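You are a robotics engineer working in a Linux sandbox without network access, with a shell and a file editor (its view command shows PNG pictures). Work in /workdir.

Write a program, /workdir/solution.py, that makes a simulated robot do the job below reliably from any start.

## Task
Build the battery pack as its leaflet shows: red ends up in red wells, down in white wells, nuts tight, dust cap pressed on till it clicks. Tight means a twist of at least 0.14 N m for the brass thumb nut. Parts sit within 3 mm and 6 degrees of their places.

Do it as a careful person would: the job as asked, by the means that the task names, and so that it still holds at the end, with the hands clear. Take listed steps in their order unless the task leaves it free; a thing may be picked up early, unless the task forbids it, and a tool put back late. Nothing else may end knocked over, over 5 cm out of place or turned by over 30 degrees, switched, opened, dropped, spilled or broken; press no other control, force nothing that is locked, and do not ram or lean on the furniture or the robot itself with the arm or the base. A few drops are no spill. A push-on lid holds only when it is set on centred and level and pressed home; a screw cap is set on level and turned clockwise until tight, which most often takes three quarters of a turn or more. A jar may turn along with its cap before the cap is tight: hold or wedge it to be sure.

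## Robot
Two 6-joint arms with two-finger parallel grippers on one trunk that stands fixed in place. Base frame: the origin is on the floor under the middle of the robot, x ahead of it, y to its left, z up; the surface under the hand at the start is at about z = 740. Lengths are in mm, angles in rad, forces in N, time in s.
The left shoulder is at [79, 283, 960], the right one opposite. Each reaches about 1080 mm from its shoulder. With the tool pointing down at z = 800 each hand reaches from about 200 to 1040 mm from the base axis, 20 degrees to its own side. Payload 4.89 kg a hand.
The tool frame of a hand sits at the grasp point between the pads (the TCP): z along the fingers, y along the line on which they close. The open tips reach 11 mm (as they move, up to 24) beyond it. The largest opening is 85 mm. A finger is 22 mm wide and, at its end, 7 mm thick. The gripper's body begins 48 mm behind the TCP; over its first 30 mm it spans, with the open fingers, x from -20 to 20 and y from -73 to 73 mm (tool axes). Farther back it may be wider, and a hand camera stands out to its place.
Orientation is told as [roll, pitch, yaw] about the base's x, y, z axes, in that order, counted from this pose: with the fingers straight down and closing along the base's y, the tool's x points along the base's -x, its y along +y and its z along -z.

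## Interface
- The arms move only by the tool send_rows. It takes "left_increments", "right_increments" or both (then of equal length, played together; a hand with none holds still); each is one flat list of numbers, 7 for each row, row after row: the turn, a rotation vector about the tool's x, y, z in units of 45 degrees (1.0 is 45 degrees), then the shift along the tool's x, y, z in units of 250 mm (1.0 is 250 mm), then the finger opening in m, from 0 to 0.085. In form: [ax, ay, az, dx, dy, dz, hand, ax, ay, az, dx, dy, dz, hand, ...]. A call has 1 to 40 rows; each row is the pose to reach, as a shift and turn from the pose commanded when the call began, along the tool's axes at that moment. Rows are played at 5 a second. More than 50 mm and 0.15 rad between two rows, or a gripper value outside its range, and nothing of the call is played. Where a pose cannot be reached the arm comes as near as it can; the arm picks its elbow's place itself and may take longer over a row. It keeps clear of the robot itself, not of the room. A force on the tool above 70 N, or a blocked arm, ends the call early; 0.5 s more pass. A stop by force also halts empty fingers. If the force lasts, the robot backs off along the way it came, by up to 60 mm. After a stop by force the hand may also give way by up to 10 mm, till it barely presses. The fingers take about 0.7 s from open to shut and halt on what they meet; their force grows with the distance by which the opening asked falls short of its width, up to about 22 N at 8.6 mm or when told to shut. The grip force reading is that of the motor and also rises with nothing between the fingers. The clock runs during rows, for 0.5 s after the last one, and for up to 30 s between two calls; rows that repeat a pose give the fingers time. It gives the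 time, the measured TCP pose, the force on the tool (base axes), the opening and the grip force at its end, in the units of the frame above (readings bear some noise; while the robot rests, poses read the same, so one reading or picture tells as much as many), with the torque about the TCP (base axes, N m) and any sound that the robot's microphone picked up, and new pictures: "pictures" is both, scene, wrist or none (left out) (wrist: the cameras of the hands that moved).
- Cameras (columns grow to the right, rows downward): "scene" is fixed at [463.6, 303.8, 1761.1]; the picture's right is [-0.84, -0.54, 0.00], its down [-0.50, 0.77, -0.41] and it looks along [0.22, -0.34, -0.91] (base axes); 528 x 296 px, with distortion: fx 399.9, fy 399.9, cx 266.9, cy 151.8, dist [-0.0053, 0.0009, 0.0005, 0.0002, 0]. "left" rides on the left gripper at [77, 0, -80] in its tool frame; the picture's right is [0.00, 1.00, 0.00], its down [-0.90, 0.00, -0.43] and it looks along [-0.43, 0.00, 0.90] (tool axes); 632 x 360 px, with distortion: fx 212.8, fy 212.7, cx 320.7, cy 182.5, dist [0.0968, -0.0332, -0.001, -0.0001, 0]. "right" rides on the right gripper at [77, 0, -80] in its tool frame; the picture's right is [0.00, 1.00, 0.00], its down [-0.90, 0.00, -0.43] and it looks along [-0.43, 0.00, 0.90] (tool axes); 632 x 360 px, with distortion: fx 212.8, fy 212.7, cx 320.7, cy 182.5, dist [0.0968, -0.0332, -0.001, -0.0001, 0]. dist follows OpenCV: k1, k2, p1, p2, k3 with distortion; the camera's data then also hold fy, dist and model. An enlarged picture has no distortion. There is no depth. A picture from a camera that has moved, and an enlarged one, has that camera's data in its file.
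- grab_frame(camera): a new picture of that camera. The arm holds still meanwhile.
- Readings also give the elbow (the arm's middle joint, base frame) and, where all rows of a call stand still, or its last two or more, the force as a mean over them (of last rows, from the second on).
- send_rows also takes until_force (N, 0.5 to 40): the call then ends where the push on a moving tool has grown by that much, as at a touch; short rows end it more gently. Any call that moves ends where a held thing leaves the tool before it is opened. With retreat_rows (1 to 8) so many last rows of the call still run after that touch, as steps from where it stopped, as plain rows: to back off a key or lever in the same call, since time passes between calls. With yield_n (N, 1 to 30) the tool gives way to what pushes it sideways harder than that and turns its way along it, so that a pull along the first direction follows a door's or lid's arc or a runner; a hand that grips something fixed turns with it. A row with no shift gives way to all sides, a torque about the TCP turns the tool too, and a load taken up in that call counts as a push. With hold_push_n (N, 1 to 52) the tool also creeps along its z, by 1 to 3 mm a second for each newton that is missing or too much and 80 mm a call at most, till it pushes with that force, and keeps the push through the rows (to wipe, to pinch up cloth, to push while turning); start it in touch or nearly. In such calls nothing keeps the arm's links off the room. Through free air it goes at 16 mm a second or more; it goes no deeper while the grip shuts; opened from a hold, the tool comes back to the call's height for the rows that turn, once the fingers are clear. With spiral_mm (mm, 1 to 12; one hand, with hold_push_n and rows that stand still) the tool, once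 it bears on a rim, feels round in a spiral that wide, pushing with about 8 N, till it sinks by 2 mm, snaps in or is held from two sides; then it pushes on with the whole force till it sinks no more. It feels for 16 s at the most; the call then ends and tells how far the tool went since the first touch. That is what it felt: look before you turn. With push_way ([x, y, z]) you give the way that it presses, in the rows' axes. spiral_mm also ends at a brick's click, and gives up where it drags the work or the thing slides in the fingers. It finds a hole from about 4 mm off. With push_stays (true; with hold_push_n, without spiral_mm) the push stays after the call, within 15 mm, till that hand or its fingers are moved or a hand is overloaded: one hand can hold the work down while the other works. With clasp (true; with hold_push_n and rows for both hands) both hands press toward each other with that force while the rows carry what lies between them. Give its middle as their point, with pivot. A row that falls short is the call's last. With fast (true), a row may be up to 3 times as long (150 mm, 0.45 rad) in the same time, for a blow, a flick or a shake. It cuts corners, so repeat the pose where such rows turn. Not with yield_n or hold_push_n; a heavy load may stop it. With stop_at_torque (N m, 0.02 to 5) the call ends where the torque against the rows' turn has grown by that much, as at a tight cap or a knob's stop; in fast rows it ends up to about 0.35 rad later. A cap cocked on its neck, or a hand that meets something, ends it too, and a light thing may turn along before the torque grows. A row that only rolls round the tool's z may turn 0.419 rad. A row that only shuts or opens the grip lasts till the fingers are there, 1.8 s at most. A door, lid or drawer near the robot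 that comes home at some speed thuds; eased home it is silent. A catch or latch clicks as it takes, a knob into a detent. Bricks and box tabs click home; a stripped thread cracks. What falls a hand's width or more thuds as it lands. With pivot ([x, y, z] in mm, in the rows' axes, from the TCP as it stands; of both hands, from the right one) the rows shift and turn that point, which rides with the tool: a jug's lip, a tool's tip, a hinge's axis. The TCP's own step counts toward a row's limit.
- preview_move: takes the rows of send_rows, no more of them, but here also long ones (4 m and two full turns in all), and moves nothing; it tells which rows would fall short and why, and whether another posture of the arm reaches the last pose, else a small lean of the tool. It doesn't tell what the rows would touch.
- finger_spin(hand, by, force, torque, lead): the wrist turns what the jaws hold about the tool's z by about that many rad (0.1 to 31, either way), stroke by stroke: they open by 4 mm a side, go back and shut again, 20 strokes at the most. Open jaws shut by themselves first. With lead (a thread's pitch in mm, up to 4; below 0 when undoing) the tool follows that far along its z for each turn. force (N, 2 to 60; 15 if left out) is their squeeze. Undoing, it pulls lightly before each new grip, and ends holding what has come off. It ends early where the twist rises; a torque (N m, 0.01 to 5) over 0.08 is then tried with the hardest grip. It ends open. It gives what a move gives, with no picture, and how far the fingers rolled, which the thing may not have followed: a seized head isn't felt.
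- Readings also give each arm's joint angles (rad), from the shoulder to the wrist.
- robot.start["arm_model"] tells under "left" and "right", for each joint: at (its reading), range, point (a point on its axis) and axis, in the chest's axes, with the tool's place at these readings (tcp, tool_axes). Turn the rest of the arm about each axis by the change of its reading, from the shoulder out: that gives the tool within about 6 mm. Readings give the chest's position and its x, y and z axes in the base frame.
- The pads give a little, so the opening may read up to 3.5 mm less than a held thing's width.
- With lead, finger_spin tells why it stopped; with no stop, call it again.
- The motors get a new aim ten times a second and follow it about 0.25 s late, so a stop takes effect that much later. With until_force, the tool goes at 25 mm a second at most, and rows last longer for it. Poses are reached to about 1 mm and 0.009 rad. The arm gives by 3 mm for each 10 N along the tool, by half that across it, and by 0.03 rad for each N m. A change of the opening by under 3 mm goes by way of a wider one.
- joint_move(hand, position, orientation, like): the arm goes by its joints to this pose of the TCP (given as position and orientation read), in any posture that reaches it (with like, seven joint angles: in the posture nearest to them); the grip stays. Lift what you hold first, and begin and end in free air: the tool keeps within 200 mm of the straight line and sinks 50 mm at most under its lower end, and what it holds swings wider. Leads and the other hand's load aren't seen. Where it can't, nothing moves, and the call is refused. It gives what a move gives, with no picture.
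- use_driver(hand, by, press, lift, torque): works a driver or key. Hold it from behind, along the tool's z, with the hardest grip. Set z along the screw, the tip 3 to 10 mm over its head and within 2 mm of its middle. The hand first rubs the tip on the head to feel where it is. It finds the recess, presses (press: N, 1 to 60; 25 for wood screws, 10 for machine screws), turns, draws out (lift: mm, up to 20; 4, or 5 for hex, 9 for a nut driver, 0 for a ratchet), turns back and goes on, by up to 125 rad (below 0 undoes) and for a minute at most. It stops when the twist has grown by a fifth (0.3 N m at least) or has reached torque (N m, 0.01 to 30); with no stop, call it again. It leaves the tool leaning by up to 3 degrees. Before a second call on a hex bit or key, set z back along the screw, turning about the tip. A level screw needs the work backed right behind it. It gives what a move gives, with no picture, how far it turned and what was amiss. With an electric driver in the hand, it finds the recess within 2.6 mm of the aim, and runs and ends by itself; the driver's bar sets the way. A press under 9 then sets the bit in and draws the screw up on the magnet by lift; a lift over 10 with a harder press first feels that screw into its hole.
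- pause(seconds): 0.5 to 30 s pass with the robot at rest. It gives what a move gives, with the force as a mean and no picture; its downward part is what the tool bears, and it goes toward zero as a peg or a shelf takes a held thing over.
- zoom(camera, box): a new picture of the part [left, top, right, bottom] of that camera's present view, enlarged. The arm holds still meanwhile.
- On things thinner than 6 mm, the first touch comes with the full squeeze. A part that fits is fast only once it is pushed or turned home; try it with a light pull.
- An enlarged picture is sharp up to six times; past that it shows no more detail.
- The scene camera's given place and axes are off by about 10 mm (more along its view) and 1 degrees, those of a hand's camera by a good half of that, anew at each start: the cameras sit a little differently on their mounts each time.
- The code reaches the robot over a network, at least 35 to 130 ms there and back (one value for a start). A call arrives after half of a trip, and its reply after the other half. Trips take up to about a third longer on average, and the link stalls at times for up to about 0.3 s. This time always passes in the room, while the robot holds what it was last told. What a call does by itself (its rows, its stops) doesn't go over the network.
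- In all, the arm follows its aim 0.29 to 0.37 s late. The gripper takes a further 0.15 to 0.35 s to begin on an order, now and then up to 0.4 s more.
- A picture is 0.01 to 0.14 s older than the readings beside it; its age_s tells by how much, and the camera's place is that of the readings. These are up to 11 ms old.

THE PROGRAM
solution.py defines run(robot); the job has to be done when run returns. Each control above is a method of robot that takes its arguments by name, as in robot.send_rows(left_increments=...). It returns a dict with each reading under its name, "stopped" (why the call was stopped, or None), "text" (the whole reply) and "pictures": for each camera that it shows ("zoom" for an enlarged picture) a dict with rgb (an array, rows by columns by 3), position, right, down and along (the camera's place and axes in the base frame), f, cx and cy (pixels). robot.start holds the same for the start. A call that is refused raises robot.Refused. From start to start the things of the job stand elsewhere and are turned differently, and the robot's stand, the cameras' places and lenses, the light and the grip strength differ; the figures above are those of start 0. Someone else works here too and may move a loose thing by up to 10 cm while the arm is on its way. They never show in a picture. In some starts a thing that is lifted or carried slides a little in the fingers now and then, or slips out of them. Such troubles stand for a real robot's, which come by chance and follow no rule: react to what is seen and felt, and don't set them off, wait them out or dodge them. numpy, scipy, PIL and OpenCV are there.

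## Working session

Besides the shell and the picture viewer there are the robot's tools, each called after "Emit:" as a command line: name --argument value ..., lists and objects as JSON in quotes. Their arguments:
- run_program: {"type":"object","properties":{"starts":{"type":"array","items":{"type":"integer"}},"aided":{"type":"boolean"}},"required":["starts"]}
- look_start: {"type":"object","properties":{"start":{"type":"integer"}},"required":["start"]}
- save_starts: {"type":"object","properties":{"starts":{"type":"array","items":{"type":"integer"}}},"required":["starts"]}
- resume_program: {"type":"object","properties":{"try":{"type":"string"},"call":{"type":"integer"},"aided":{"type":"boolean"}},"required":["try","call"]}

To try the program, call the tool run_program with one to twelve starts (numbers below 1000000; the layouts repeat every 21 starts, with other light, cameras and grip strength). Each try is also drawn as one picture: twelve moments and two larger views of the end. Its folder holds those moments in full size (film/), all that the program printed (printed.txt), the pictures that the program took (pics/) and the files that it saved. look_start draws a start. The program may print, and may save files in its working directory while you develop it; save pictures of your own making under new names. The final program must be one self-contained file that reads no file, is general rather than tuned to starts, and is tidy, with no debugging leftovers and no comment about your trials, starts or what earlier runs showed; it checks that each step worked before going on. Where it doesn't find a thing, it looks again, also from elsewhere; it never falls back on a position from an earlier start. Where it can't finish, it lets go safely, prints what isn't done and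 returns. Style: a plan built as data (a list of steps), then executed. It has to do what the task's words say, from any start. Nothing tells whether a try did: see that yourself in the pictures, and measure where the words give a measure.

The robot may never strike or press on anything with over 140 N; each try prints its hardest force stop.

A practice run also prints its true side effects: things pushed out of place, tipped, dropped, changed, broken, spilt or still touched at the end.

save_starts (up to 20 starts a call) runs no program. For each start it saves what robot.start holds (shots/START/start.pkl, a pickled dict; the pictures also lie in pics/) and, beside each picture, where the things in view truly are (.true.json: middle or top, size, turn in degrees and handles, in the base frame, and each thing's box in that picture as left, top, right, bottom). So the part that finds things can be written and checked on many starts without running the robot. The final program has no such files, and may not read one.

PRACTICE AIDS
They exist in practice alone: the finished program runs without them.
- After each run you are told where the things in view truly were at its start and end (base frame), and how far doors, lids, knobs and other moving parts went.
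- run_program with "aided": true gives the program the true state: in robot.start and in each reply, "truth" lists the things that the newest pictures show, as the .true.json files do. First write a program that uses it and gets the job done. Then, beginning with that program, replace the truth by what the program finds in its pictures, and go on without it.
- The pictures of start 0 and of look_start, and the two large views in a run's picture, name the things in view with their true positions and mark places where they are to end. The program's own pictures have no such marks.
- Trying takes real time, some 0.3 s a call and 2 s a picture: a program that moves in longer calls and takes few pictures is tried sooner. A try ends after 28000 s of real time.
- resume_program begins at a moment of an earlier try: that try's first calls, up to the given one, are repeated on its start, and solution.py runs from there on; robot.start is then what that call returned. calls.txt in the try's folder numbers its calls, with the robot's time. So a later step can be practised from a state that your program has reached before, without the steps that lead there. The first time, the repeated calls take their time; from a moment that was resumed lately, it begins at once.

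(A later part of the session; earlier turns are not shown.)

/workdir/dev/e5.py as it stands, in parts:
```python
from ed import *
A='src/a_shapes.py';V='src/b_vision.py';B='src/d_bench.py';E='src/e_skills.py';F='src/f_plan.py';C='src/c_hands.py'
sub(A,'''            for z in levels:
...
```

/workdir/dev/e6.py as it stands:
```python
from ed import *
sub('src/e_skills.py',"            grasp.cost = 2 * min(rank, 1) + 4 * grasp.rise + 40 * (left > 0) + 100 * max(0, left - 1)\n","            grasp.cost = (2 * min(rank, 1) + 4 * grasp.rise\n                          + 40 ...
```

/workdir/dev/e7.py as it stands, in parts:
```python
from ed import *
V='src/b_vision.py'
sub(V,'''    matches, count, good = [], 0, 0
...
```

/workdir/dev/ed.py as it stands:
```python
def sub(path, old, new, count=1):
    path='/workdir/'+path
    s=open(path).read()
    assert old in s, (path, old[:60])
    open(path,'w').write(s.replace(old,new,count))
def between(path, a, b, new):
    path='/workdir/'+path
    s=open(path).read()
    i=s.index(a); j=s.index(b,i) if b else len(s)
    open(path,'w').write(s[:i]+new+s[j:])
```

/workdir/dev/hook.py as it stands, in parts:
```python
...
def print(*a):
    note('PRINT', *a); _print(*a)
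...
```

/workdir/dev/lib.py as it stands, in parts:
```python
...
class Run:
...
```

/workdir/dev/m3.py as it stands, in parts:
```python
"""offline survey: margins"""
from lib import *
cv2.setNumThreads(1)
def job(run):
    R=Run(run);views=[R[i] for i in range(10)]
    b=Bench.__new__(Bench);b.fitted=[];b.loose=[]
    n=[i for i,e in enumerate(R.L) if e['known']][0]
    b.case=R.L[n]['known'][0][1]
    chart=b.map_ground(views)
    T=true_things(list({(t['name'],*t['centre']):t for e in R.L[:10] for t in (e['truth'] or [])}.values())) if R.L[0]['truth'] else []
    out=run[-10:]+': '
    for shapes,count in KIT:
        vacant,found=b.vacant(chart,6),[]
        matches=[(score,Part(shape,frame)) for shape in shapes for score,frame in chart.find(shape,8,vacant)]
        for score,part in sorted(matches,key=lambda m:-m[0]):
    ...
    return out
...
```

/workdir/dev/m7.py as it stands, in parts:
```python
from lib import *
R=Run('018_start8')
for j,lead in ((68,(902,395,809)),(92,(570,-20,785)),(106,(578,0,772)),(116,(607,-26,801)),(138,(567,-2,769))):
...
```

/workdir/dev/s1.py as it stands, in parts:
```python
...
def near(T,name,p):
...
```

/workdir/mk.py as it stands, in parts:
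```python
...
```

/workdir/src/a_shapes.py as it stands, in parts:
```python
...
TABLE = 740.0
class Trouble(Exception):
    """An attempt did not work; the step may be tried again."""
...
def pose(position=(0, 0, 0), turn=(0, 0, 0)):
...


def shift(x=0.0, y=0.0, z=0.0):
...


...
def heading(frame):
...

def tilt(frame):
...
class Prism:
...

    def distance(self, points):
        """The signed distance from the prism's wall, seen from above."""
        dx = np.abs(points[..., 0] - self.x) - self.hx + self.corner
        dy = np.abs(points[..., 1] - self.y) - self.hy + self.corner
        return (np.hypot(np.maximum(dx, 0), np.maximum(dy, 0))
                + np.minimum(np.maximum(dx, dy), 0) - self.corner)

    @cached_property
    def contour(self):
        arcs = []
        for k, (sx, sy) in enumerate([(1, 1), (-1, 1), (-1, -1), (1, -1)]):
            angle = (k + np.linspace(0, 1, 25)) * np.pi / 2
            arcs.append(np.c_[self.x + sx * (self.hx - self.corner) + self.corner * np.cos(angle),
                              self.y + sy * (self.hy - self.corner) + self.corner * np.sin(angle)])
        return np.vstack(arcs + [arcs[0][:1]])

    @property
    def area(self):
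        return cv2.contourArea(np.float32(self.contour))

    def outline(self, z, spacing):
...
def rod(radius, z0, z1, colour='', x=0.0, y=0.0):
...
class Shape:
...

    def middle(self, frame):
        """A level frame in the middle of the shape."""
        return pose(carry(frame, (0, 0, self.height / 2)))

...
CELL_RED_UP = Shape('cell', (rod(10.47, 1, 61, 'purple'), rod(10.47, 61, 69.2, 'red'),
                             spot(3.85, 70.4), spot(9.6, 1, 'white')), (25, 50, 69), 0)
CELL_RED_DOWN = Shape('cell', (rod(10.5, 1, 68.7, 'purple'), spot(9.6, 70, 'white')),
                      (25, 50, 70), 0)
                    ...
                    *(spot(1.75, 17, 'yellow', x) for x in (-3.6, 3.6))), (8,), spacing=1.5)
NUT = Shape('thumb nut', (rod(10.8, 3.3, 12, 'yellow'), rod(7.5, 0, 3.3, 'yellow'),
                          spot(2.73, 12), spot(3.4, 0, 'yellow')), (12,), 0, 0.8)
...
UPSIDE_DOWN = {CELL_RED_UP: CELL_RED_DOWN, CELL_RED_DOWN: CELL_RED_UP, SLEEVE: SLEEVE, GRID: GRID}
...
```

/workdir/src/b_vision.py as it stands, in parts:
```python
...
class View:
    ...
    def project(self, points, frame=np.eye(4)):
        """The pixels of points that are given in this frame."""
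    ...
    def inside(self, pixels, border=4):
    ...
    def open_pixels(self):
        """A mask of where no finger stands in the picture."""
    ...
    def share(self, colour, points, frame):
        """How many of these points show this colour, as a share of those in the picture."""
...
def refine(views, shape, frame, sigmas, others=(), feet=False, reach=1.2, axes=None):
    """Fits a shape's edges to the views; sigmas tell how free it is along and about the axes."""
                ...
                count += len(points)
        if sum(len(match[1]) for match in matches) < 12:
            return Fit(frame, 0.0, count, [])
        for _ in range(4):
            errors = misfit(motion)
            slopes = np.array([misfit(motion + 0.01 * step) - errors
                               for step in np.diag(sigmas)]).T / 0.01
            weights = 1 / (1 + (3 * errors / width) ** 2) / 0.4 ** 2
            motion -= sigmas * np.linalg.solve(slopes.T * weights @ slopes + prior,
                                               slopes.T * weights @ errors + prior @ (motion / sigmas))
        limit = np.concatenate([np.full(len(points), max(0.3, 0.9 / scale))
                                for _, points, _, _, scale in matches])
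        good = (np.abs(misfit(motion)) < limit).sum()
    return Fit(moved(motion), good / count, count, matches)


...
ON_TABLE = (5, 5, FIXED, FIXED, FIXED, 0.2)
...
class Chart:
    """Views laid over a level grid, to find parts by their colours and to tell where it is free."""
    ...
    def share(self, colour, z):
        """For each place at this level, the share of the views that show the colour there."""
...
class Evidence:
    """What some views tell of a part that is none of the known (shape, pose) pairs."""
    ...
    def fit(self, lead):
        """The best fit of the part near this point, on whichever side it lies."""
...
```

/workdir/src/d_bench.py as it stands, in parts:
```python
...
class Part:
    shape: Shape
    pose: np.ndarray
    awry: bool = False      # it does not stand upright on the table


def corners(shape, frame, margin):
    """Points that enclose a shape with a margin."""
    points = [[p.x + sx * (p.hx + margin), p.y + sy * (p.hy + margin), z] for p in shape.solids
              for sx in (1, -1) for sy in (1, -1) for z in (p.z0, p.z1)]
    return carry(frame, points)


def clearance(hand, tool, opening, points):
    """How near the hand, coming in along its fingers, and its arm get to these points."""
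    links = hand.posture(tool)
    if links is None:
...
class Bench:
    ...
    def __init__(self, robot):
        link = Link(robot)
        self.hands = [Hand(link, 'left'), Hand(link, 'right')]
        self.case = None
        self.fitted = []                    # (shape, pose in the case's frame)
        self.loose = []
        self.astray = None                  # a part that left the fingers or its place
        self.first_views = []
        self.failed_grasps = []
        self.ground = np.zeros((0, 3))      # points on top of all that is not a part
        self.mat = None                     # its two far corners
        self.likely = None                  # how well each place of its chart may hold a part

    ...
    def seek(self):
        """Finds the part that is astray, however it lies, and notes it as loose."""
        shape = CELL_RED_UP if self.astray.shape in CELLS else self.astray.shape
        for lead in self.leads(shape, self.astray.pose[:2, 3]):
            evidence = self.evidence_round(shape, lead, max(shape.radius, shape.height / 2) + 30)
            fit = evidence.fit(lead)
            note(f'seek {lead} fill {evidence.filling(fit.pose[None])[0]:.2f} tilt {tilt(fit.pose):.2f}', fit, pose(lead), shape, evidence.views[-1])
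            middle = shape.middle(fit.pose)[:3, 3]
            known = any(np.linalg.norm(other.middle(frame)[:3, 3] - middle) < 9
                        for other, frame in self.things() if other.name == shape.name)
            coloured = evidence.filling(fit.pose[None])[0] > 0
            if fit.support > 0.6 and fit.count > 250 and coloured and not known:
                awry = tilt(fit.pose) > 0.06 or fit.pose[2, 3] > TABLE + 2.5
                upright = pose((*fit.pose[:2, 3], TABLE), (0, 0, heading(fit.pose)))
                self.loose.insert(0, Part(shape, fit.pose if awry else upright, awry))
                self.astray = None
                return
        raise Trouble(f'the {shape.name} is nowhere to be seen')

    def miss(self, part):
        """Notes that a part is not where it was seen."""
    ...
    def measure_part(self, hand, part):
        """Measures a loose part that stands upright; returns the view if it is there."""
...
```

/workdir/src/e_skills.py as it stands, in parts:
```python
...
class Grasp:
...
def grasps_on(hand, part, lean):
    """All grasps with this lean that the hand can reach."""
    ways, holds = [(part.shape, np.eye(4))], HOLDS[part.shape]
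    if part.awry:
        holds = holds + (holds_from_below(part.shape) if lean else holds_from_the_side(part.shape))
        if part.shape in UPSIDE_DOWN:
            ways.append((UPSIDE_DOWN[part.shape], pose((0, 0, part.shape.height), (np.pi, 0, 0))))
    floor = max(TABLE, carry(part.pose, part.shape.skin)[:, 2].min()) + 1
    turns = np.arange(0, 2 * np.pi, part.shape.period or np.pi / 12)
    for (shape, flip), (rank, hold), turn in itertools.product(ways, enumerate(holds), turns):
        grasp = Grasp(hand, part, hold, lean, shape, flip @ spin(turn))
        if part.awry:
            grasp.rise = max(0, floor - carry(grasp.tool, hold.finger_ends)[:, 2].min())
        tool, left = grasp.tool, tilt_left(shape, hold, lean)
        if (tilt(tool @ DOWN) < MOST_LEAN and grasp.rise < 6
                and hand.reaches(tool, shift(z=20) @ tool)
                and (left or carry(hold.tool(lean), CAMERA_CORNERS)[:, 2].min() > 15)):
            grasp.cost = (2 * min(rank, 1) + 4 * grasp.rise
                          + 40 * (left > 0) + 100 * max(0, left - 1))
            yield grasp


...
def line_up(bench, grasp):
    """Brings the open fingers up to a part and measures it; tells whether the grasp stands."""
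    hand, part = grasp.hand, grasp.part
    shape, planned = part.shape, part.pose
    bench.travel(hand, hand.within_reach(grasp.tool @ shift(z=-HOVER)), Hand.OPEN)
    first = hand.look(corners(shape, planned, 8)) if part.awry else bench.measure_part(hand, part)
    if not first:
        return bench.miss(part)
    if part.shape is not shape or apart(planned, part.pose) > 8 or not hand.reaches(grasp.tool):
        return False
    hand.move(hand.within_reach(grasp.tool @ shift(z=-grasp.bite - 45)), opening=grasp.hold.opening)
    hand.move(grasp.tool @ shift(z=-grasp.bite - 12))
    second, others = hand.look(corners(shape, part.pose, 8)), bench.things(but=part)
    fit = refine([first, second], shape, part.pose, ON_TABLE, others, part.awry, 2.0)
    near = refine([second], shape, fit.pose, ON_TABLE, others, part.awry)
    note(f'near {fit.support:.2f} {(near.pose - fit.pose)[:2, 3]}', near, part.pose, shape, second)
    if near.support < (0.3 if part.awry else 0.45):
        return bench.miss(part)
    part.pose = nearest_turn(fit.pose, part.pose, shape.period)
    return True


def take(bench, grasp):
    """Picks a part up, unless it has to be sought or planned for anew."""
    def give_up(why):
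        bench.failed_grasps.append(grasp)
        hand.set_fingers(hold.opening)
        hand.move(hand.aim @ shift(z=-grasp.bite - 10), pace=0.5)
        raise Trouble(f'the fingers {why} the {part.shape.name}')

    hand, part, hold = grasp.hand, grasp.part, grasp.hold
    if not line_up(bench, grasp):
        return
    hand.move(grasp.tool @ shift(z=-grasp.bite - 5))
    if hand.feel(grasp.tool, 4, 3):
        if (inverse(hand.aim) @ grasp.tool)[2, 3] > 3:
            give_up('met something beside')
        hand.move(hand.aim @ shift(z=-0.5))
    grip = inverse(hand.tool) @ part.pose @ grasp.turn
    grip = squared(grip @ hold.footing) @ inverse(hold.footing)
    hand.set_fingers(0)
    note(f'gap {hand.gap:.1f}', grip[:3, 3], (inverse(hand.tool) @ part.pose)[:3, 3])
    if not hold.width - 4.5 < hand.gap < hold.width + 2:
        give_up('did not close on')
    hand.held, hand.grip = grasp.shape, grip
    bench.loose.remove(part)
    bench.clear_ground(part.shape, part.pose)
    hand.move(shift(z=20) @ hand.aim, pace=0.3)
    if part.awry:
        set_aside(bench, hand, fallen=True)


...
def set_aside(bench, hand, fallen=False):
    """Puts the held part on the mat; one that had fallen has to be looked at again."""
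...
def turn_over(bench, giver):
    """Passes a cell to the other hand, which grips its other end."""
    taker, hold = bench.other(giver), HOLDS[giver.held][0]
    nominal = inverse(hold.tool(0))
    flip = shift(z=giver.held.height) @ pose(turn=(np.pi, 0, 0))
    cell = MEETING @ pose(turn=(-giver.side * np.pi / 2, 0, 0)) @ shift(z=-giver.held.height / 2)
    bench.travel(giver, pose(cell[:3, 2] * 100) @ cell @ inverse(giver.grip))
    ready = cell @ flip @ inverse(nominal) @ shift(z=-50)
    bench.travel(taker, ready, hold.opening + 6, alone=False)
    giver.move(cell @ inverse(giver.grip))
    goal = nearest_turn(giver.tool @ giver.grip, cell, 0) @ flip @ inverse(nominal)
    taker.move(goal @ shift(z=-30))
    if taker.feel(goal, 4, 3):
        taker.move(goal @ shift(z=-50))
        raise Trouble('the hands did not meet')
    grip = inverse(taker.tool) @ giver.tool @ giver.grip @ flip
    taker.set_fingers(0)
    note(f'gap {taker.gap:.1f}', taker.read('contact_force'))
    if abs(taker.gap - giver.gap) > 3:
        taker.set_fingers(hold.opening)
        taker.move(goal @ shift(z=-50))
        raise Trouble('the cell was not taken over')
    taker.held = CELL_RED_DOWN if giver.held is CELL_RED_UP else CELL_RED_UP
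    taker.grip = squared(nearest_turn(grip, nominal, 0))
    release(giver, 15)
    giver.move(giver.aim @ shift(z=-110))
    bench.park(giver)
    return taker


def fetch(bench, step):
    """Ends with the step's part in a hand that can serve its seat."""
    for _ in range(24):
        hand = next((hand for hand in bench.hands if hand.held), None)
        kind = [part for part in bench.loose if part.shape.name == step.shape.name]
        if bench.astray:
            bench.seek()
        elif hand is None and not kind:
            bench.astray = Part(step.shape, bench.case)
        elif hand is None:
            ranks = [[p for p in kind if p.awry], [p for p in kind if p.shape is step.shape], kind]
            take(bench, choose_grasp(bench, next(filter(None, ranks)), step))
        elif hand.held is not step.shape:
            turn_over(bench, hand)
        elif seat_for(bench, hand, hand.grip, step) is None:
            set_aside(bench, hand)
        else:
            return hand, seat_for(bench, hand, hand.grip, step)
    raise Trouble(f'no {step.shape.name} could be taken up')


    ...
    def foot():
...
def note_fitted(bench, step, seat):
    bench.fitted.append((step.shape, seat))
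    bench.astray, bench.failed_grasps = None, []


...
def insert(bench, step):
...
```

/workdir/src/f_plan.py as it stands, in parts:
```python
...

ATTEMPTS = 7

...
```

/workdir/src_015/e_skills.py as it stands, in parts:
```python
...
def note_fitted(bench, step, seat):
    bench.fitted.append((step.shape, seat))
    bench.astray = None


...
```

```bash
cd /workdir/dev; cat > e8.py <<'E'
from ed import *
A='src/a_shapes.py';V='src/b_vision.py';B='src/d_bench.py';E='src/e_skills.py';F='src/f_plan.py';C='src/c_hands.py'
sub(A,"rod(10.8, 3.3, 12","rod(10.65, 3.3, 12")
sub(A,'''    def middle(self, frame):''','''    @cached_property
    def upending(self):
        """The half turn that makes its top its foot."""
        return pose((0, 0, self.height), (np.pi, 0, 0))

    def middle(self, frame):''')
sub(V,'''            motion -= sigmas * np.linalg.solve(slopes.T * weights @ slopes + prior,
                                               slopes.T * weights @ errors + prior @ (motion / sigmas))''','''            pull = slopes.T * weights @ errors + prior @ (motion / sigmas)
            motion -= sigmas * np.linalg.solve(slopes.T * weights @ slopes + prior, pull)''')
sub(B,'''    awry: bool = False      # it does not stand upright on the table

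''','''    awry: bool = False      # it does not stand upright on the table
    sought: bool = False    # it has been measured from all round


def sought_part(shape, frame):
    """The loose part that a search has found at this pose."""
    if shape in UPSIDE_DOWN and tilt(frame) > 2.8:
        shape, frame = UPSIDE_DOWN[shape], frame @ shape.upending
    awry = tilt(frame) > 0.06 or frame[2, 3] > TABLE + 2.5
    upright = pose((*shape.middle(frame)[:2, 3], TABLE), (0, 0, heading(frame)))
    return Part(shape, frame if awry else upright, awry, sought=True)

''')
between(B,"                awry = tilt(fit.pose) > 0.06","                self.astray = None","                self.loose.insert(0, sought_part(shape, fit.pose))\n")
sub(E,"pose((0, 0, part.shape.height), (np.pi, 0, 0))))","part.shape.upending))")
sub(E,"    flip = shift(z=giver.held.height) @ pose(turn=(np.pi, 0, 0))\n","    flip = giver.held.upending\n")
sub(E,"    taker.held = CELL_RED_DOWN if giver.held is CELL_RED_UP else CELL_RED_UP\n","    taker.held = UPSIDE_DOWN[giver.held]\n")
sub(E,"if part.awry else bench.measure_part(hand, part)","if part.sought else bench.measure_part(hand, part)")
sub(E,'''    if near.support < (0.3 if part.awry else 0.45):
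        return bench.miss(part)''','''    if near.support < (0.3 if part.awry else 0.45):
        if part.sought:
            bench.failed_grasps.append(grasp)
        return bench.miss(part)''')
sub(E,'''    bench.loose.remove(part)
    bench.clear_ground''','''    bench.failed_grasps = []
    bench.loose.remove(part)
    bench.clear_ground''')
sub(E,"        set_aside(bench, hand, fallen=True)","        set_aside(bench, hand, fallen=tilt(part.pose @ grasp.turn) > 0.25)")
sub(E,"    bench.astray, bench.failed_grasps = None, []\n","    bench.astray = None\n")
sub(E,"    for _ in range(24):\n        hand = next(","    for _ in range(12):\n        hand = next(")
sub(F,"ATTEMPTS = 7","ATTEMPTS = 10")
E
python3 e8.py; cd ..; python3 mk.py; awk 'length>100{print length": "FNR": "$0}' solution.py; cat dev/drop.py dev/tell.py; grep -E "DROP|PRINT" runs/019_start4/log.txt | cut -c1-60; grep -c " gap " runs/019_start4/log.txt
```

```text
2074 lines


# ---- development: let parts fall on purpose
_lower_in = lower_in
_rng = None
def lower_in(bench, hand, step, seat):
    global _rng
    if _rng is None:
        _rng = np.random.default_rng(int(bench.case[0, 3] * 7 + globals().get('SEED', 0)))
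    chance = 0.2 if step.shape in CELLS else 0.95
    if not getattr(step, 'dropped', 0) and _rng.random() < chance:
        step.dropped = 1
        here = hand.tool @ hand.grip
        target = bench.case @ seat
        if _rng.random() < 0.5:
            place = target[:2, 3] + _rng.normal(0, 18, 2)
        else:
            place = here[:2, 3] + _rng.uniform(0.1, 0.9) * (target - here)[:2, 3]
        way = (target - here)[:2, 3]; way /= np.linalg.norm(way)
        speed = _rng.uniform(2, 25)
        start = target.copy(); start[:3, 3] = (*(place - way * speed * 1.5), TABLE + CARRY)
        tool = hand.within_reach(start @ inverse(hand.grip))
        bench.travel(hand, tool)
        shape, hand.held = hand.held, None
        hand.opening = min(hand.gap + 12, 85)
        hand.play([shift(*(way * speed * k), 0) @ tool for k in (1, 2, 3, 4)])
        note('INJECT', shape.name, place, speed)
        raise Dropped(shape, shift(*(way * speed * 1.5), 0) @ tool @ hand.grip)
    return _lower_in(bench, hand, step, seat)
ATTEMPTS = 5


_seek = Bench.seek
def _seek2(self):
    name = self.astray.shape.name
    def tell():
        T = self.hands[0].link.reading.get('truth') or []
        key = {'cell': 'purple', 'cell grid': 'grid'}.get(name, name)
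        note('  truth', [(*map(int, t['centre']), int(t['yaw']), t['tilt']) for t in T if key in t['name']])
    try:
        _seek(self)
    finally:
        tell()
    p = self.loose[0]
    note('  found', p.shape.middle(p.pose)[:3, 3], np.degrees(tilt(p.pose)).round(), p.awry)
Bench.seek = _seek2
 142.6 c73 DROP cell [533.96 289.2  859.7 ] 0.0 stopped in r
 144.2 c74 PRINT cell 1: the cell slipped out of the fingers
 237.0 c109 DROP cell [458.86  22.49 860.25] 0.0 stopped in 
 238.7 c110 PRINT cell 1: the cell slipped out of the finger
 748.4 c316 DROP cell [531.51  23.59 858.33] 0.2 stopped in 
 749.9 c317 PRINT cell 1: the cell slipped out of the finger
1786.4 c745 DROP cell [533.65  20.97 759.6 ] 0.2 stopped in 
1788.1 c746 PRINT cell 1: the cell slipped out of the finger
2579.8 c1068 DROP cell [559.46  47.62 760.93] 0.0 None
2581.5 c1069 PRINT cell 1: the cell slipped out of the finge
3781.4 c1575 PRINT cell 1: no cell could be taken up
5035.9 c2092 PRINT cell 1: no cell could be taken up
5043.3 c2095 PRINT Not done: cell 1, cell 2, cell 3, cell 4,
49
```

```bash
cd /workdir; cat >> dev/hook.py <<'E'
_fetch = fetch
def fetch(bench, step):
    if bench.hands[0].link.reading['time_s'] > 3300:
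        step.failures = 99
        raise Trouble('out of development time')
    return _fetch(bench, step)
E
python3 mk.py hook; cd dev; OMP_NUM_THREADS=1 python3 - <<'E'
from lib import *
R=Run('019_start8')
for j,lead in ((50,(601,-2,761)),(40,(815,350,745))):
    known=[(globals()[n],f) for n,f in R.L[j]['known']]
    ev=Evidence([R[n] for n in range(j-3,j+1)],CELL_RED_UP,known);f=ev.fit(np.array(lead,float))
    p=sought_part(CELL_RED_UP,f.pose);print(f.support,p.shape is CELL_RED_DOWN,p.awry,p.pose[:3,3],tilt(p.pose))
    fit=refine([R[j+1],R[j+2]],p.shape,p.pose,ON_TABLE,[],p.awry,2.0);print(fit.support,fit.pose[:3,3],refine([R[j+2]],p.shape,fit.pose,ON_TABLE,[],p.awry).support)
E
cd ..
```

```text
2185 lines
0.8823099415204678 True False [600.90241482  -2.05827021 740.        ] 0.0
0.8745173745173745 [601.09023027  -1.8150801  740.00000002] 0.9536679536679536
0.770140428677014 True True [814.92448103 353.43916719 745.20324905] 0.0012214802918911732
0.875 [815.07616598 353.74719444 745.20324901] 0.8493150684931506
```

Emit:
run_program --starts '[4,8,10,11,12,13]'

```text
start 4: the program ran to its end; ended at 1817 s after 781 calls; force stops 0; side effects: none; picture: runs/020_start4/film.png
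truly, at the start (base frame, mm): pack case middle [718.0, 31.0, 793.0], turned 1.0 degrees; purple cell middle [707.0, 112.0, 775.0], turned -105.0 degrees; purple cell middle [534.0, 288.0, 780.0], turned -23.0 degrees; purple cell middle [604.0, -20.0, 775.0], turned -120.0 degrees; purple cell middle [569.0, 353.0, 780.0], turned 77.0 degrees; purple cell middle [729.0, 225.0, 775.0], turned 43.0 degrees; purple cell middle [765.0, 128.0, 775.0], turned 86.0 degrees; green monitor board middle [745.0, 375.0, 777.0], turned -91.0 degrees; white sleeve middle [504.0, 121.0, 756.0], turned 96.0 degrees; white sleeve middle [692.0, -41.0, 756.0], turned 114.0 degrees; orange cell grid middle [477.0, -153.0, 744.0], turned -142.0 degrees; blue contact board middle [716.0, -146.0, 744.0], turned -122.0 degrees; grey pack lid middle [855.0, -215.0, 748.0], turned -137.0 degrees; brass thumb nut middle [634.0, 173.0, 746.0], turned 105.0 degrees; brass thumb nut middle [512.0, -60.0, 746.0], turned 89.0 degrees; red dust cap middle [637.0, -268.0, 747.0], turned 171.0 degrees
truly, at the end (base frame, mm): pack case middle [718.0, 30.0, 793.0], turned -1.0 degrees; purple cell middle [743.0, 47.0, 780.0], turned 56.0 degrees; purple cell middle [717.0, 12.0, 780.0], turned -26.0 degrees; purple cell middle [742.0, 11.0, 780.0], turned -147.0 degrees; purple cell middle [693.0, 48.0, 780.0], turned 78.0 degrees; purple cell middle [718.0, 48.0, 780.0], turned 41.0 degrees; purple cell middle [693.0, 13.0, 780.0], turned 100.0 degrees; green monitor board middle [718.0, 30.0, 777.0], turned 179.0 degrees; white sleeve middle [670.0, 30.0, 776.0], turned 108.0 degrees; white sleeve middle [766.0, 29.0, 776.0], turned -147.0 degrees; orange cell grid middle [718.0, 30.0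, 796.0], turned -1.0 degrees; blue contact board middle [718.0, 30.0, 819.0], turned 179.0 degrees; grey pack lid middle [718.0, 30.0, 831.0], turned 179.0 degrees; brass thumb nut middle [670.0, 31.0, 837.0], turned -19.0 degrees; brass thumb nut middle [766.0, 29.0, 837.0], turned 113.0 degrees; red dust cap middle [718.0, 30.0, 838.0], turned 179.0 degrees
cell 6: the cell slipped out of the fingers
monitor board: the monitor board slipped out of the fingers
monitor board: the monitor board slipped out of the fingers
monitor board: the monitor board slipped out of the fingers
The battery pack is built.

start 8: the program ran to its end; ended at 1693 s after 723 calls; force stops 0; side effects: none; picture: runs/020_start8/film.png
truly, at the start (base frame, mm): pack case middle [696.0, 107.0, 793.0], turned 16.0 degrees; purple cell middle [817.0, 113.0, 775.0], turned -167.0 degrees; purple cell middle [751.0, 317.0, 780.0], turned -55.0 degrees; purple cell middle [1041.0, 423.0, 775.0], turned 123.0 degrees; purple cell middle [815.0, 354.0, 780.0], turned 45.0 degrees; purple cell middle [926.0, 56.0, 775.0], turned -146.0 degrees; purple cell middle [819.0, 164.0, 775.0], turned -101.0 degrees; green monitor board middle [901.0, 392.0, 777.0], turned -87.0 degrees; white sleeve middle [825.0, 57.0, 756.0], turned -164.0 degrees; white sleeve middle [904.0, 134.0, 756.0], turned 180.0 degrees; orange cell grid middle [791.0, -92.0, 744.0], turned 128.0 degrees; blue contact board middle [961.0, -46.0, 744.0], turned 73.0 degrees; grey pack lid middle [925.0, -297.0, 748.0], turned -145.0 degrees; brass thumb nut middle [832.0, 0.0, 746.0], turned 3.0 degrees; brass thumb nut middle [879.0, 59.0, 746.0], turned 157.0 degrees; red dust cap middle [885.0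, -85.0, 747.0], turned 9.0 degrees
truly, at the end (base frame, mm): pack case middle [697.0, 106.0, 793.0], turned 14.0 degrees; purple cell middle [693.0, 123.0, 780.0], turned -87.0 degrees; purple cell middle [717.0, 129.0, 780.0], turned -65.0 degrees; purple cell middle [676.0, 83.0, 780.0], turned 110.0 degrees; purple cell middle [668.0, 118.0, 780.0], turned 13.0 degrees; purple cell middle [725.0, 94.0, 780.0], turned -113.0 degrees; purple cell middle [701.0, 88.0, 780.0], turned 92.0 degrees; green monitor board middle [697.0, 106.0, 777.0], turned -166.0 degrees; white sleeve middle [650.0, 94.0, 776.0], turned -134.0 degrees; white sleeve middle [743.0, 117.0, 776.0], turned -155.0 degrees; orange cell grid middle [697.0, 105.0, 796.0], turned -166.0 degrees; blue contact board middle [696.0, 106.0, 819.0], turned -167.0 degrees; grey pack lid middle [696.0, 105.0, 831.0], turned -167.0 degrees; brass thumb nut middle [650.0, 95.0, 837.0], turned -145.0 degrees; brass thumb nut middle [743.0, 117.0, 837.0], turned -156.0 degrees; red dust cap middle [696.0, 105.0, 838.0], turned 13.0 degrees
cell 2: the cell does not sit in its place
The battery pack is built.

start 10: the program ran to its end; ended at 1671 s after 710 calls; force stops 0; side effects: none; picture: runs/020_start10/film.png
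truly, at the start (base frame, mm): pack case middle [785.0, 26.0, 793.0], turned -102.0 degrees; purple cell middle [685.0, -11.0, 775.0], turned -107.0 degrees; purple cell middle [653.0, 282.0, 780.0], turned -37.0 degrees; purple cell middle [631.0, 166.0, 775.0], turned -126.0 degrees; purple cell middle [703.0, 336.0, 780.0], turned 63.0 degrees; purple cell middle [713.0, 76.0, 775.0], turned -166.0 degrees; purple cell middle [755.0, 125.0, 775.0], turned -63.0 degrees; green monitor board middle [851.0, 296.0, 777.0], turned -101.0 degrees; white sleeve middle [684.0, 161.0, 756.0], turned 60.0 degrees; white sleeve middle [888.0, 15.0, 756.0], turned -141.0 degrees; orange cell grid middle [573.0, 35.0, 744.0], turned -149.0 degrees; blue contact board middle [785.0, -129.0, 744.0], turned -108.0 degrees; grey pack lid middle [898.0, -138.0, 748.0], turned -92.0 degrees; brass thumb nut middle [782.0, -309.0, 746.0], turned 103.0 degrees; brass thumb nut middle [774.0, -241.0, 746.0], turned 57.0 degrees; red dust cap middle [694.0, -144.0, 747.0], turned 87.0 degrees
truly, at the end (base frame, mm): pack case middle [786.0, 27.0, 793.0], turned -105.0 degrees; purple cell middle [763.0, 8.0, 780.0], turned 177.0 degrees; purple cell middle [810.0, 46.0, 780.0], turned -4.0 degrees; purple cell middle [775.0, 56.0, 780.0], turned 147.0 degrees; purple cell middle [769.0, 32.0, 780.0], turned -46.0 degrees; purple cell middle [797.0, -1.0, 780.0], turned -140.0 degrees; purple cell middle [804.0, 23.0, 780.0], turned -156.0 degrees; green monitor board middle [786.0, 28.0, 777.0], turned 75.0 degrees; white sleeve middle [798.0, 74.0, 776.0], turned -33.0 degrees; white sleeve middle [774.0, -19.0, 776.0], turned -95.0 degrees; orange cell grid middle [786.0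, 28.0, 796.0], turned -105.0 degrees; blue contact board middle [786.0, 27.0, 819.0], turned -105.0 degrees; grey pack lid middle [786.0, 27.0, 831.0], turned -105.0 degrees; brass thumb nut middle [798.0, 74.0, 837.0], turned 54.0 degrees; brass thumb nut middle [774.0, -19.0, 837.0], turned 96.0 degrees; red dust cap middle [786.0, 27.0, 838.0], turned 75.0 degrees
survey: the case is not clear in the pictures
cell 1: the cell does not go in
sleeve 1: the sleeve slipped out of the fingers
sleeve 2: the sleeve has slid in the fingers
The battery pack is built.

start 11: the program ran to its end; ended at 1453 s after 604 calls; force stops 0; side effects: none; picture: runs/020_start11/film.png
truly, at the start (base frame, mm): pack case middle [681.0, -181.0, 793.0], turned 3.0 degrees; purple cell middle [869.0, 300.0, 775.0], turned 18.0 degrees; purple cell middle [571.0, 169.0, 780.0], turned -64.0 degrees; purple cell middle [525.0, 15.0, 775.0], turned 116.0 degrees; purple cell middle [639.0, 196.0, 780.0], turned 36.0 degrees; purple cell middle [821.0, -85.0, 775.0], turned -5.0 degrees; purple cell middle [656.0, 35.0, 775.0], turned 120.0 degrees; green monitor board middle [715.0, 176.0, 777.0], turned -91.0 degrees; white sleeve middle [781.0, -67.0, 756.0], turned -76.0 degrees; white sleeve middle [741.0, 107.0, 756.0], turned -132.0 degrees; orange cell grid middle [717.0, -329.0, 744.0], turned 176.0 degrees; blue contact board middle [615.0, -81.0, 744.0], turned 159.0 degrees; grey pack lid middle [830.0, -173.0, 748.0], turned 93.0 degrees; brass thumb nut middle [519.0, -267.0, 746.0], turned 146.0 degrees; brass thumb nut middle [907.0, -359.0, 746.0], turned -51.0 degrees; red dust cap middle [746.0, -251.0, 747.0], turned 21.0 degrees
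truly, at the end (base frame, mm): pack case middle [682.0, -181.0, 793.0], turned 0.0 degrees; purple cell middle [657.0, -199.0, 780.0], turned 6.0 degrees; purple cell middle [707.0, -163.0, 780.0], turned -52.0 degrees; purple cell middle [682.0, -163.0, 780.0], turned 83.0 degrees; purple cell middle [657.0, -163.0, 780.0], turned 57.0 degrees; purple cell middle [682.0, -199.0, 780.0], turned 18.0 degrees; purple cell middle [707.0, -198.0, 780.0], turned 91.0 degrees; green monitor board middle [682.0, -181.0, 777.0], turned 0.0 degrees; white sleeve middle [730.0, -181.0, 776.0], turned -91.0 degrees; white sleeve middle [634.0, -181.0, 776.0], turned -56.0 degrees; orange cell grid middle [682.0, -181.0, 796.0], turned 180.0 degrees; blue contact board middle [683.0, -181.0, 819.0], turned -180.0 degrees; grey pack lid middle [682.0, -181.0, 831.0], turned 180.0 degrees; brass thumb nut middle [730.0, -181.0, 837.0], turned 105.0 degrees; brass thumb nut middle [634.0, -181.0, 837.0], turned -39.0 degrees; red dust cap middle [682.0, -181.0, 838.0], turned -1.0 degrees
The battery pack is built.

start 12: the program ran to its end; ended at 1863 s after 739 calls; force stops 0; side effects: none; picture: runs/020_start12/film.png
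truly, at the start (base frame, mm): pack case middle [635.0, 110.0, 793.0], turned -86.0 degrees; purple cell middle [560.0, 110.0, 775.0], turned 153.0 degrees; purple cell middle [509.0, 286.0, 780.0], turned -10.0 degrees; purple cell middle [517.0, -12.0, 775.0], turned -162.0 degrees; purple cell middle [528.0, 357.0, 780.0], turned 90.0 degrees; purple cell middle [501.0, 104.0, 775.0], turned 4.0 degrees; purple cell middle [593.0, -33.0, 775.0], turned 124.0 degrees; green monitor board middle [781.0, 322.0, 777.0], turned -61.0 degrees; white sleeve middle [684.0, 237.0, 756.0], turned -8.0 degrees; white sleeve middle [804.0, 148.0, 746.0], turned 153.0 degrees; orange cell grid middle [676.0, -49.0, 744.0], turned -28.0 degrees; blue contact board middle [763.0, 98.0, 744.0], turned -172.0 degrees; grey pack lid middle [789.0, -57.0, 748.0], turned -89.0 degrees; brass thumb nut middle [815.0, -280.0, 746.0], turned 35.0 degrees; brass thumb nut middle [496.0, 42.0, 746.0], turned 91.0 degrees; red dust cap middle [617.0, -205.0, 747.0], turned 15.0 degrees
truly, at the end (base frame, mm): pack case middle [635.0, 111.0, 793.0], turned -90.0 degrees; purple cell middle [653.0, 111.0, 780.0], turned 79.0 degrees; purple cell middle [617.0, 111.0, 780.0], turned -103.0 degrees; purple cell middle [617.0, 86.0, 780.0], turned -99.0 degrees; purple cell middle [653.0, 136.0, 780.0], turned -9.0 degrees; purple cell middle [653.0, 86.0, 780.0], turned 74.0 degrees; purple cell middle [617.0, 135.0, 780.0], turned 61.0 degrees; green monitor board middle [635.0, 111.0, 777.0], turned -90.0 degrees; white sleeve middle [635.0, 158.0, 776.0], turned -100.0 degrees; white sleeve middle [635.0, 63.0, 776.0], turned 162.0 degrees; orange cell grid middle [635.0, 111.0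, 796.0], turned -90.0 degrees; blue contact board middle [635.0, 111.0, 819.0], turned 89.0 degrees; grey pack lid middle [635.0, 110.0, 831.0], turned -91.0 degrees; brass thumb nut middle [635.0, 63.0, 837.0], turned 64.0 degrees; brass thumb nut middle [635.0, 159.0, 837.0], turned 132.0 degrees; red dust cap middle [635.0, 110.0, 838.0], turned 90.0 degrees
lid: the case is not where it was
dust cap: the dust cap has slid in the fingers
The battery pack is built.

start 13: the program ran to its end; ended at 3631 s after 1380 calls; force stops 0; side effects: none; picture: runs/020_start13/film.png
truly, at the start (base frame, mm): pack case middle [744.0, -28.0, 793.0], turned -81.0 degrees; purple cell middle [623.0, -88.0, 775.0], turned 2.0 degrees; purple cell middle [598.0, 186.0, 780.0], turned -18.0 degrees; purple cell middle [858.0, 22.0, 775.0], turned -178.0 degrees; purple cell middle [627.0, 254.0, 780.0], turned 82.0 degrees; purple cell middle [758.0, 249.0, 775.0], turned -155.0 degrees; purple cell middle [746.0, 103.0, 775.0], turned 16.0 degrees; green monitor board middle [893.0, 218.0, 777.0], turned -100.0 degrees; white sleeve middle [811.0, -95.0, 756.0], turned 119.0 degrees; white sleeve middle [856.0, 317.0, 756.0], turned -156.0 degrees; orange cell grid middle [730.0, -429.0, 744.0], turned -6.0 degrees; blue contact board middle [682.0, -231.0, 744.0], turned -147.0 degrees; grey pack lid middle [877.0, -165.0, 748.0], turned -91.0 degrees; brass thumb nut middle [819.0, -272.0, 746.0], turned -40.0 degrees; brass thumb nut middle [778.0, -166.0, 746.0], turned 84.0 degrees; red dust cap middle [864.0, -55.0, 747.0], turned 49.0 degrees
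truly, at the end (base frame, mm): pack case middle [744.0, -28.0, 793.0], turned -81.0 degrees; purple cell middle [762.0, -25.0, 780.0], turned 88.0 degrees; purple cell middle [758.0, -1.0, 780.0], turned -86.0 degrees; purple cell middle [723.0, -6.0, 780.0], turned 112.0 degrees; purple cell middle [727.0, -31.0, 780.0], turned -3.0 degrees; purple cell middle [731.0, -56.0, 780.0], turned 127.0 degrees; purple cell middle [766.0, -50.0, 780.0], turned 64.0 degrees; green monitor board middle [744.0, -28.0, 777.0], turned 99.0 degrees; white sleeve middle [737.0, 19.0, 776.0], turned -85.0 degrees; white sleeve middle [856.0, 317.0, 756.0], turned -156.0 degrees; orange cell grid middle [730.0, -429.0, 744.0], turned -6.0 degrees; blue contact board middle [682.0, -231.0, 744.0], turned -147.0 degrees; grey pack lid middle [877.0, -165.0, 748.0], turned -91.0 degrees; brass thumb nut middle [819.0, -272.0, 746.0], turned -40.0 degrees; brass thumb nut middle [778.0, -166.0, 746.0], turned 84.0 degrees; red dust cap middle [864.0, -55.0, 747.0], turned 49.0 degrees
monitor board: the monitor board does not go in
sleeve 2: the sleeve is nowhere to be seen
sleeve 2: the sleeve is nowhere to be seen
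sleeve 2: the sleeve is nowhere to be seen
sleeve 2: the sleeve is nowhere to be seen
sleeve 2: the sleeve is nowhere to be seen
sleeve 2: the sleeve is nowhere to be seen
sleeve 2: out of development time
Not done: sleeve 2, cell grid, contact board, lid, thumb nut 1, thumb nut 2, snug nut 2, tighten nut 1, tighten nut 2, retighten nut 1, dust cap
```

```bash
cd /workdir; grep survey runs/020_start13/log.txt | cut -c1-420; sed -n '/== sleeve 2/,$p' runs/020_start13/log.txt | cut -c1-150 | head -16; cd dev; OMP_NUM_THREADS=1 python3 m5.py 020_start{13,10,11,12}; OMP_NUM_THREADS=1 python3 m3.py 020_start{13,10,11,12}
```

```text
 108.4 c58 survey [('cell gr', 728, -428), ('contact', 682, -232), ('lid', 876, -164), ('monitor', 894, 218), ('cell', 856, 22), ('cell', 756, 248), ('cell', 744, 102), ('cell', 620, -90), ('cell', 626, 254), ('cell', 598, 186), ('dust ca', 862, -56), ('thumb n', 816, -272), ('thumb n', 776, -166), ('sleeve', 808, -96), ('sleeve', 894, 184)]
 704.0 c358 == sleeve 2
 704.0 c358 grasp left sleeve at [894. 184.] cost 12.9 yaw -0.26 lean 0 w 13 tilt 0.00 rise 0.0
 717.4 c363 #55 v72 part 0.29 sup 0.29/173 at [887.27 188.48 740.  ] d [-6.73  4.48  0.  ] [ 0. -0. -0.]
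 765.1 c387 #56 v80 seek [945. 145. 769.] fill 0.57 tilt 2.09 sup 0.34/725 at [948.25 156.24 763.88] d [ 3.25 11.24 -5.12] [ 99.18  79.43 -50.55]
 799.8 c398 #57 v84 seek [933.  34. 793.] fill 0.87 tilt 1.59 sup 0.30/665 at [951.81  18.79 746.9 ] d [ 18.81 -15.21 -46.1 ] [ 90.54  12.59 -12.16]
 889.1 c441 #58 v98 seek [868. 190. 756.] fill 0.20 tilt 1.58 sup 0.38/763 at [878.59 214.83 756.44] d [10.59 24.83  0.44] [ 89.62 -13.54  -2.78]
 931.4 c455 #59 v102 seek [ 887. -216.  841.] fill 0.30 tilt 1.56 sup 0.43/751 at [ 952.28 -215.51  746.17] d [ 65.28   0.49 -94.83] [-62.26  78.41  7
 969.3 c468 #60 v106 seek [560. 232. 756.] fill 0.03 tilt 1.54 sup 0.35/682 at [578.47 179.09 750.47] d [ 18.47 -52.91  -5.53] [68.2  78.41 94.26]
1009.0 c481 #61 v110 seek [ 905. -147.  817.] fill 0.17 tilt 1.60 sup 0.47/749 at [ 946.93 -149.95  756.39] d [ 41.93  -2.95 -60.61] [ -4.96 126.22 12
1047.4 c494 #62 v114 seek [662. 366. 756.] fill 0.85 tilt 1.58 sup 0.28/637 at [683.61 315.46 744.48] d [ 21.61 -50.54 -11.52] [120.05  14.48 118.88]
1082.7 c506 #63 v118 seek [935. 309. 745.] fill 0.94 tilt 1.57 sup 0.37/689 at [919.42 314.74 743.12] d [-15.58   5.74  -1.88] [72.62 67.1  71.91]
1118.7 c518 #64 v122 seek [818. 366. 756.] fill 0.68 tilt 1.64 sup 0.45/747 at [846.75 370.62 748.99] d [28.75  4.62 -7.01] [-119.88  -22.22  111.93]
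1158.5 c531 #65 v126 seek [ 815. -378.  745.] fill 0.96 tilt 1.57 sup 0.20/716 at [ 790.32 -380.3   743.17] d [-24.68  -2.3   -1.83] [-48.65  80.32 -4
1158.5 c531 PRINT sleeve 2: the sleeve is nowhere to be seen
1225.3 c556 #66 v134 seek [945. 145. 769.] fill 0.61 tilt 2.03 sup 0.32/724 at [947.93 154.5  764.01] d [ 2.93  9.5  -4.99] [ 85.27  96.99 -65.81]
1260.2 c568 #67 v138 seek [933.  34. 793.] fill 0.77 tilt 2.14 sup 0.33/724 at [948.48  24.96 763.44] d [ 15.48  -9.04 -29.56] [122.4   -5.46   3.32]
20_start13: grid 0.51/0.21 board 0.76/0.10 lid 0.77/0.48 board 0.31/0.21 cell 0.27/0.14 cap 0.77/0.06 nut 0.78/0.12 sleev 0.26/0.25 
20_start10: grid 0.68/0.20 board 0.78/0.10 lid 0.76/0.48 board 0.37/0.16 cell 0.31/0.10 cap 0.79/0.07 nut 0.77/0.12 sleev 0.54/0.23 
20_start11: grid 0.62/0.20 board 0.80/0.10 lid 0.74/0.48 board 0.38/0.20 cell 0.28/0.10 cap 0.79/0.15 nut 0.76/0.17 sleev 0.49/0.20 
20_start12: grid 0.72/0.21 board 0.82/0.11 lid 0.77/0.49 board 0.33/0.12 cell 0.15/0.10 cap 0.83/0.12 nut 0.23/0.12 sleev 0.28/0.25 
```

View /workdir/v/m5.png

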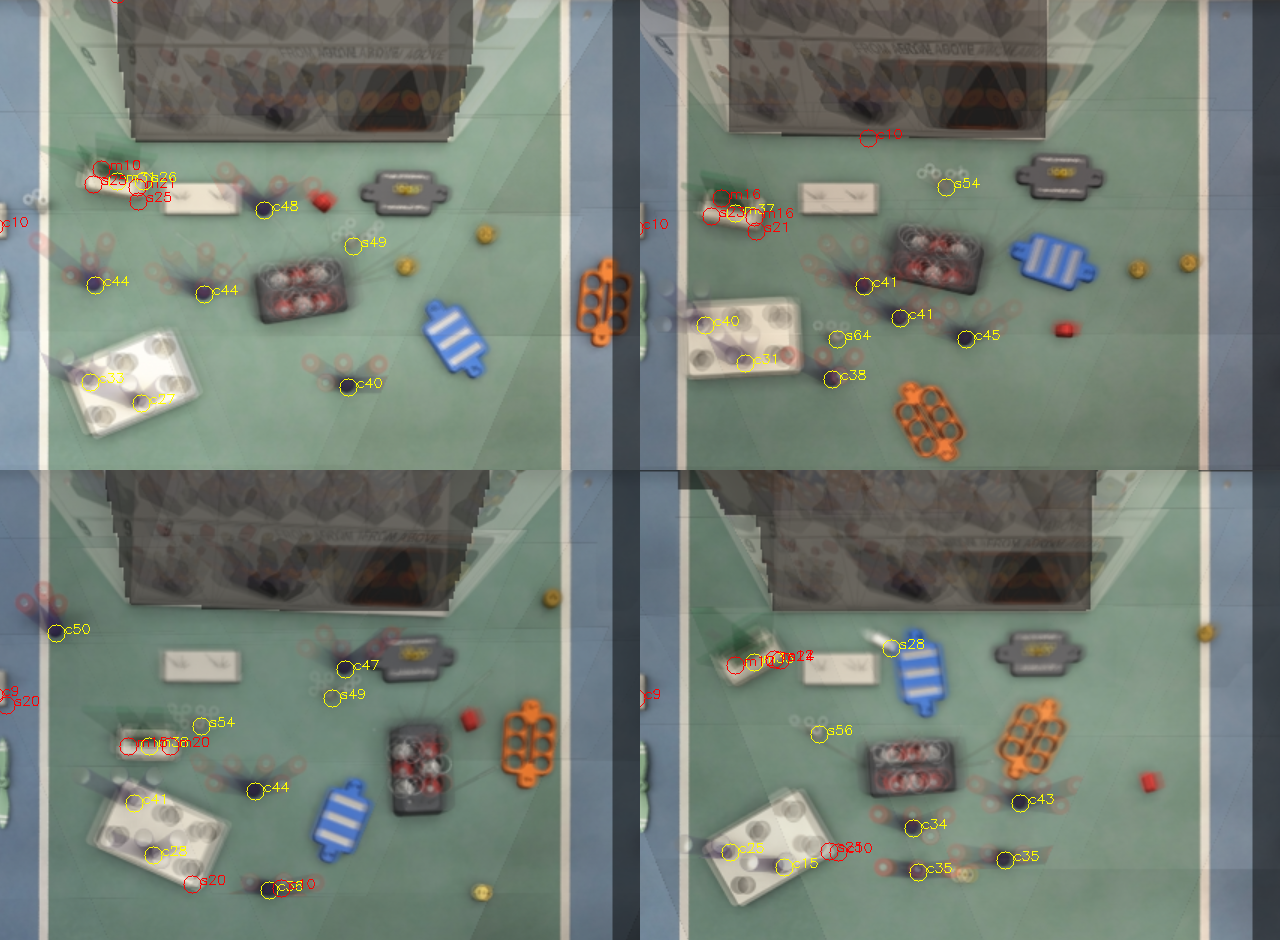

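```bash
cd /workdir/dev; cat > m12.py <<'E'
from lib import *
ims=[]
for run,c in (('020_start13',(856,317)),('020_start13',(811,-95)),('020_start12',(804,148)),('018_start8',(825,57)),('020_start4',(504,121))):
    R=Run(run);row=[]
    for i in range(10):
        v=R[i];u,w=v.project(np.array([*c,765.]))
        if v.inside(np.array([u,w]),8) and v.open_pixels[int(w),int(u)] and len(row)<6:
            row.append(cv2.resize(cv2.getRectSubPix(v.rgb,(60,50),(float(u),float(w))),None,fx=3.2,fy=3.2,interpolation=cv2.INTER_NEAREST))
    while len(row)<6: row.append(0*row[0])
    ims.append(np.hstack(row))
A=np.vstack(ims)
ch=Chart([R[i] for i in range(10)],(750,0),np.array([400,560]),4.0)
def cov(z):
    n=ch.share('',z)[::-1,::-1];im=cv2.applyColorMap(np.uint8(np.clip(n,0,7)*36),cv2.COLORMAP_JET)[...,::-1].copy();im=cv2.resize(im,None,fx=2,fy=2,interpolation=0)
    for x in range(400,1150,100):
        for y in range(-500,501,100): cv2.putText(im,f'{n[(1150-x)//4-1,(560-y)//4]:.0f}',((560-y)//2-5,(1150-x)//2+4),0,0.5,(255,255,255),1)
    return im
Image.fromarray(np.hstack([A,np.vstack([cov(0),cov(50)])])).save('../v/m12.png')
E
python3 m12.py
```

```text
(no output)
```

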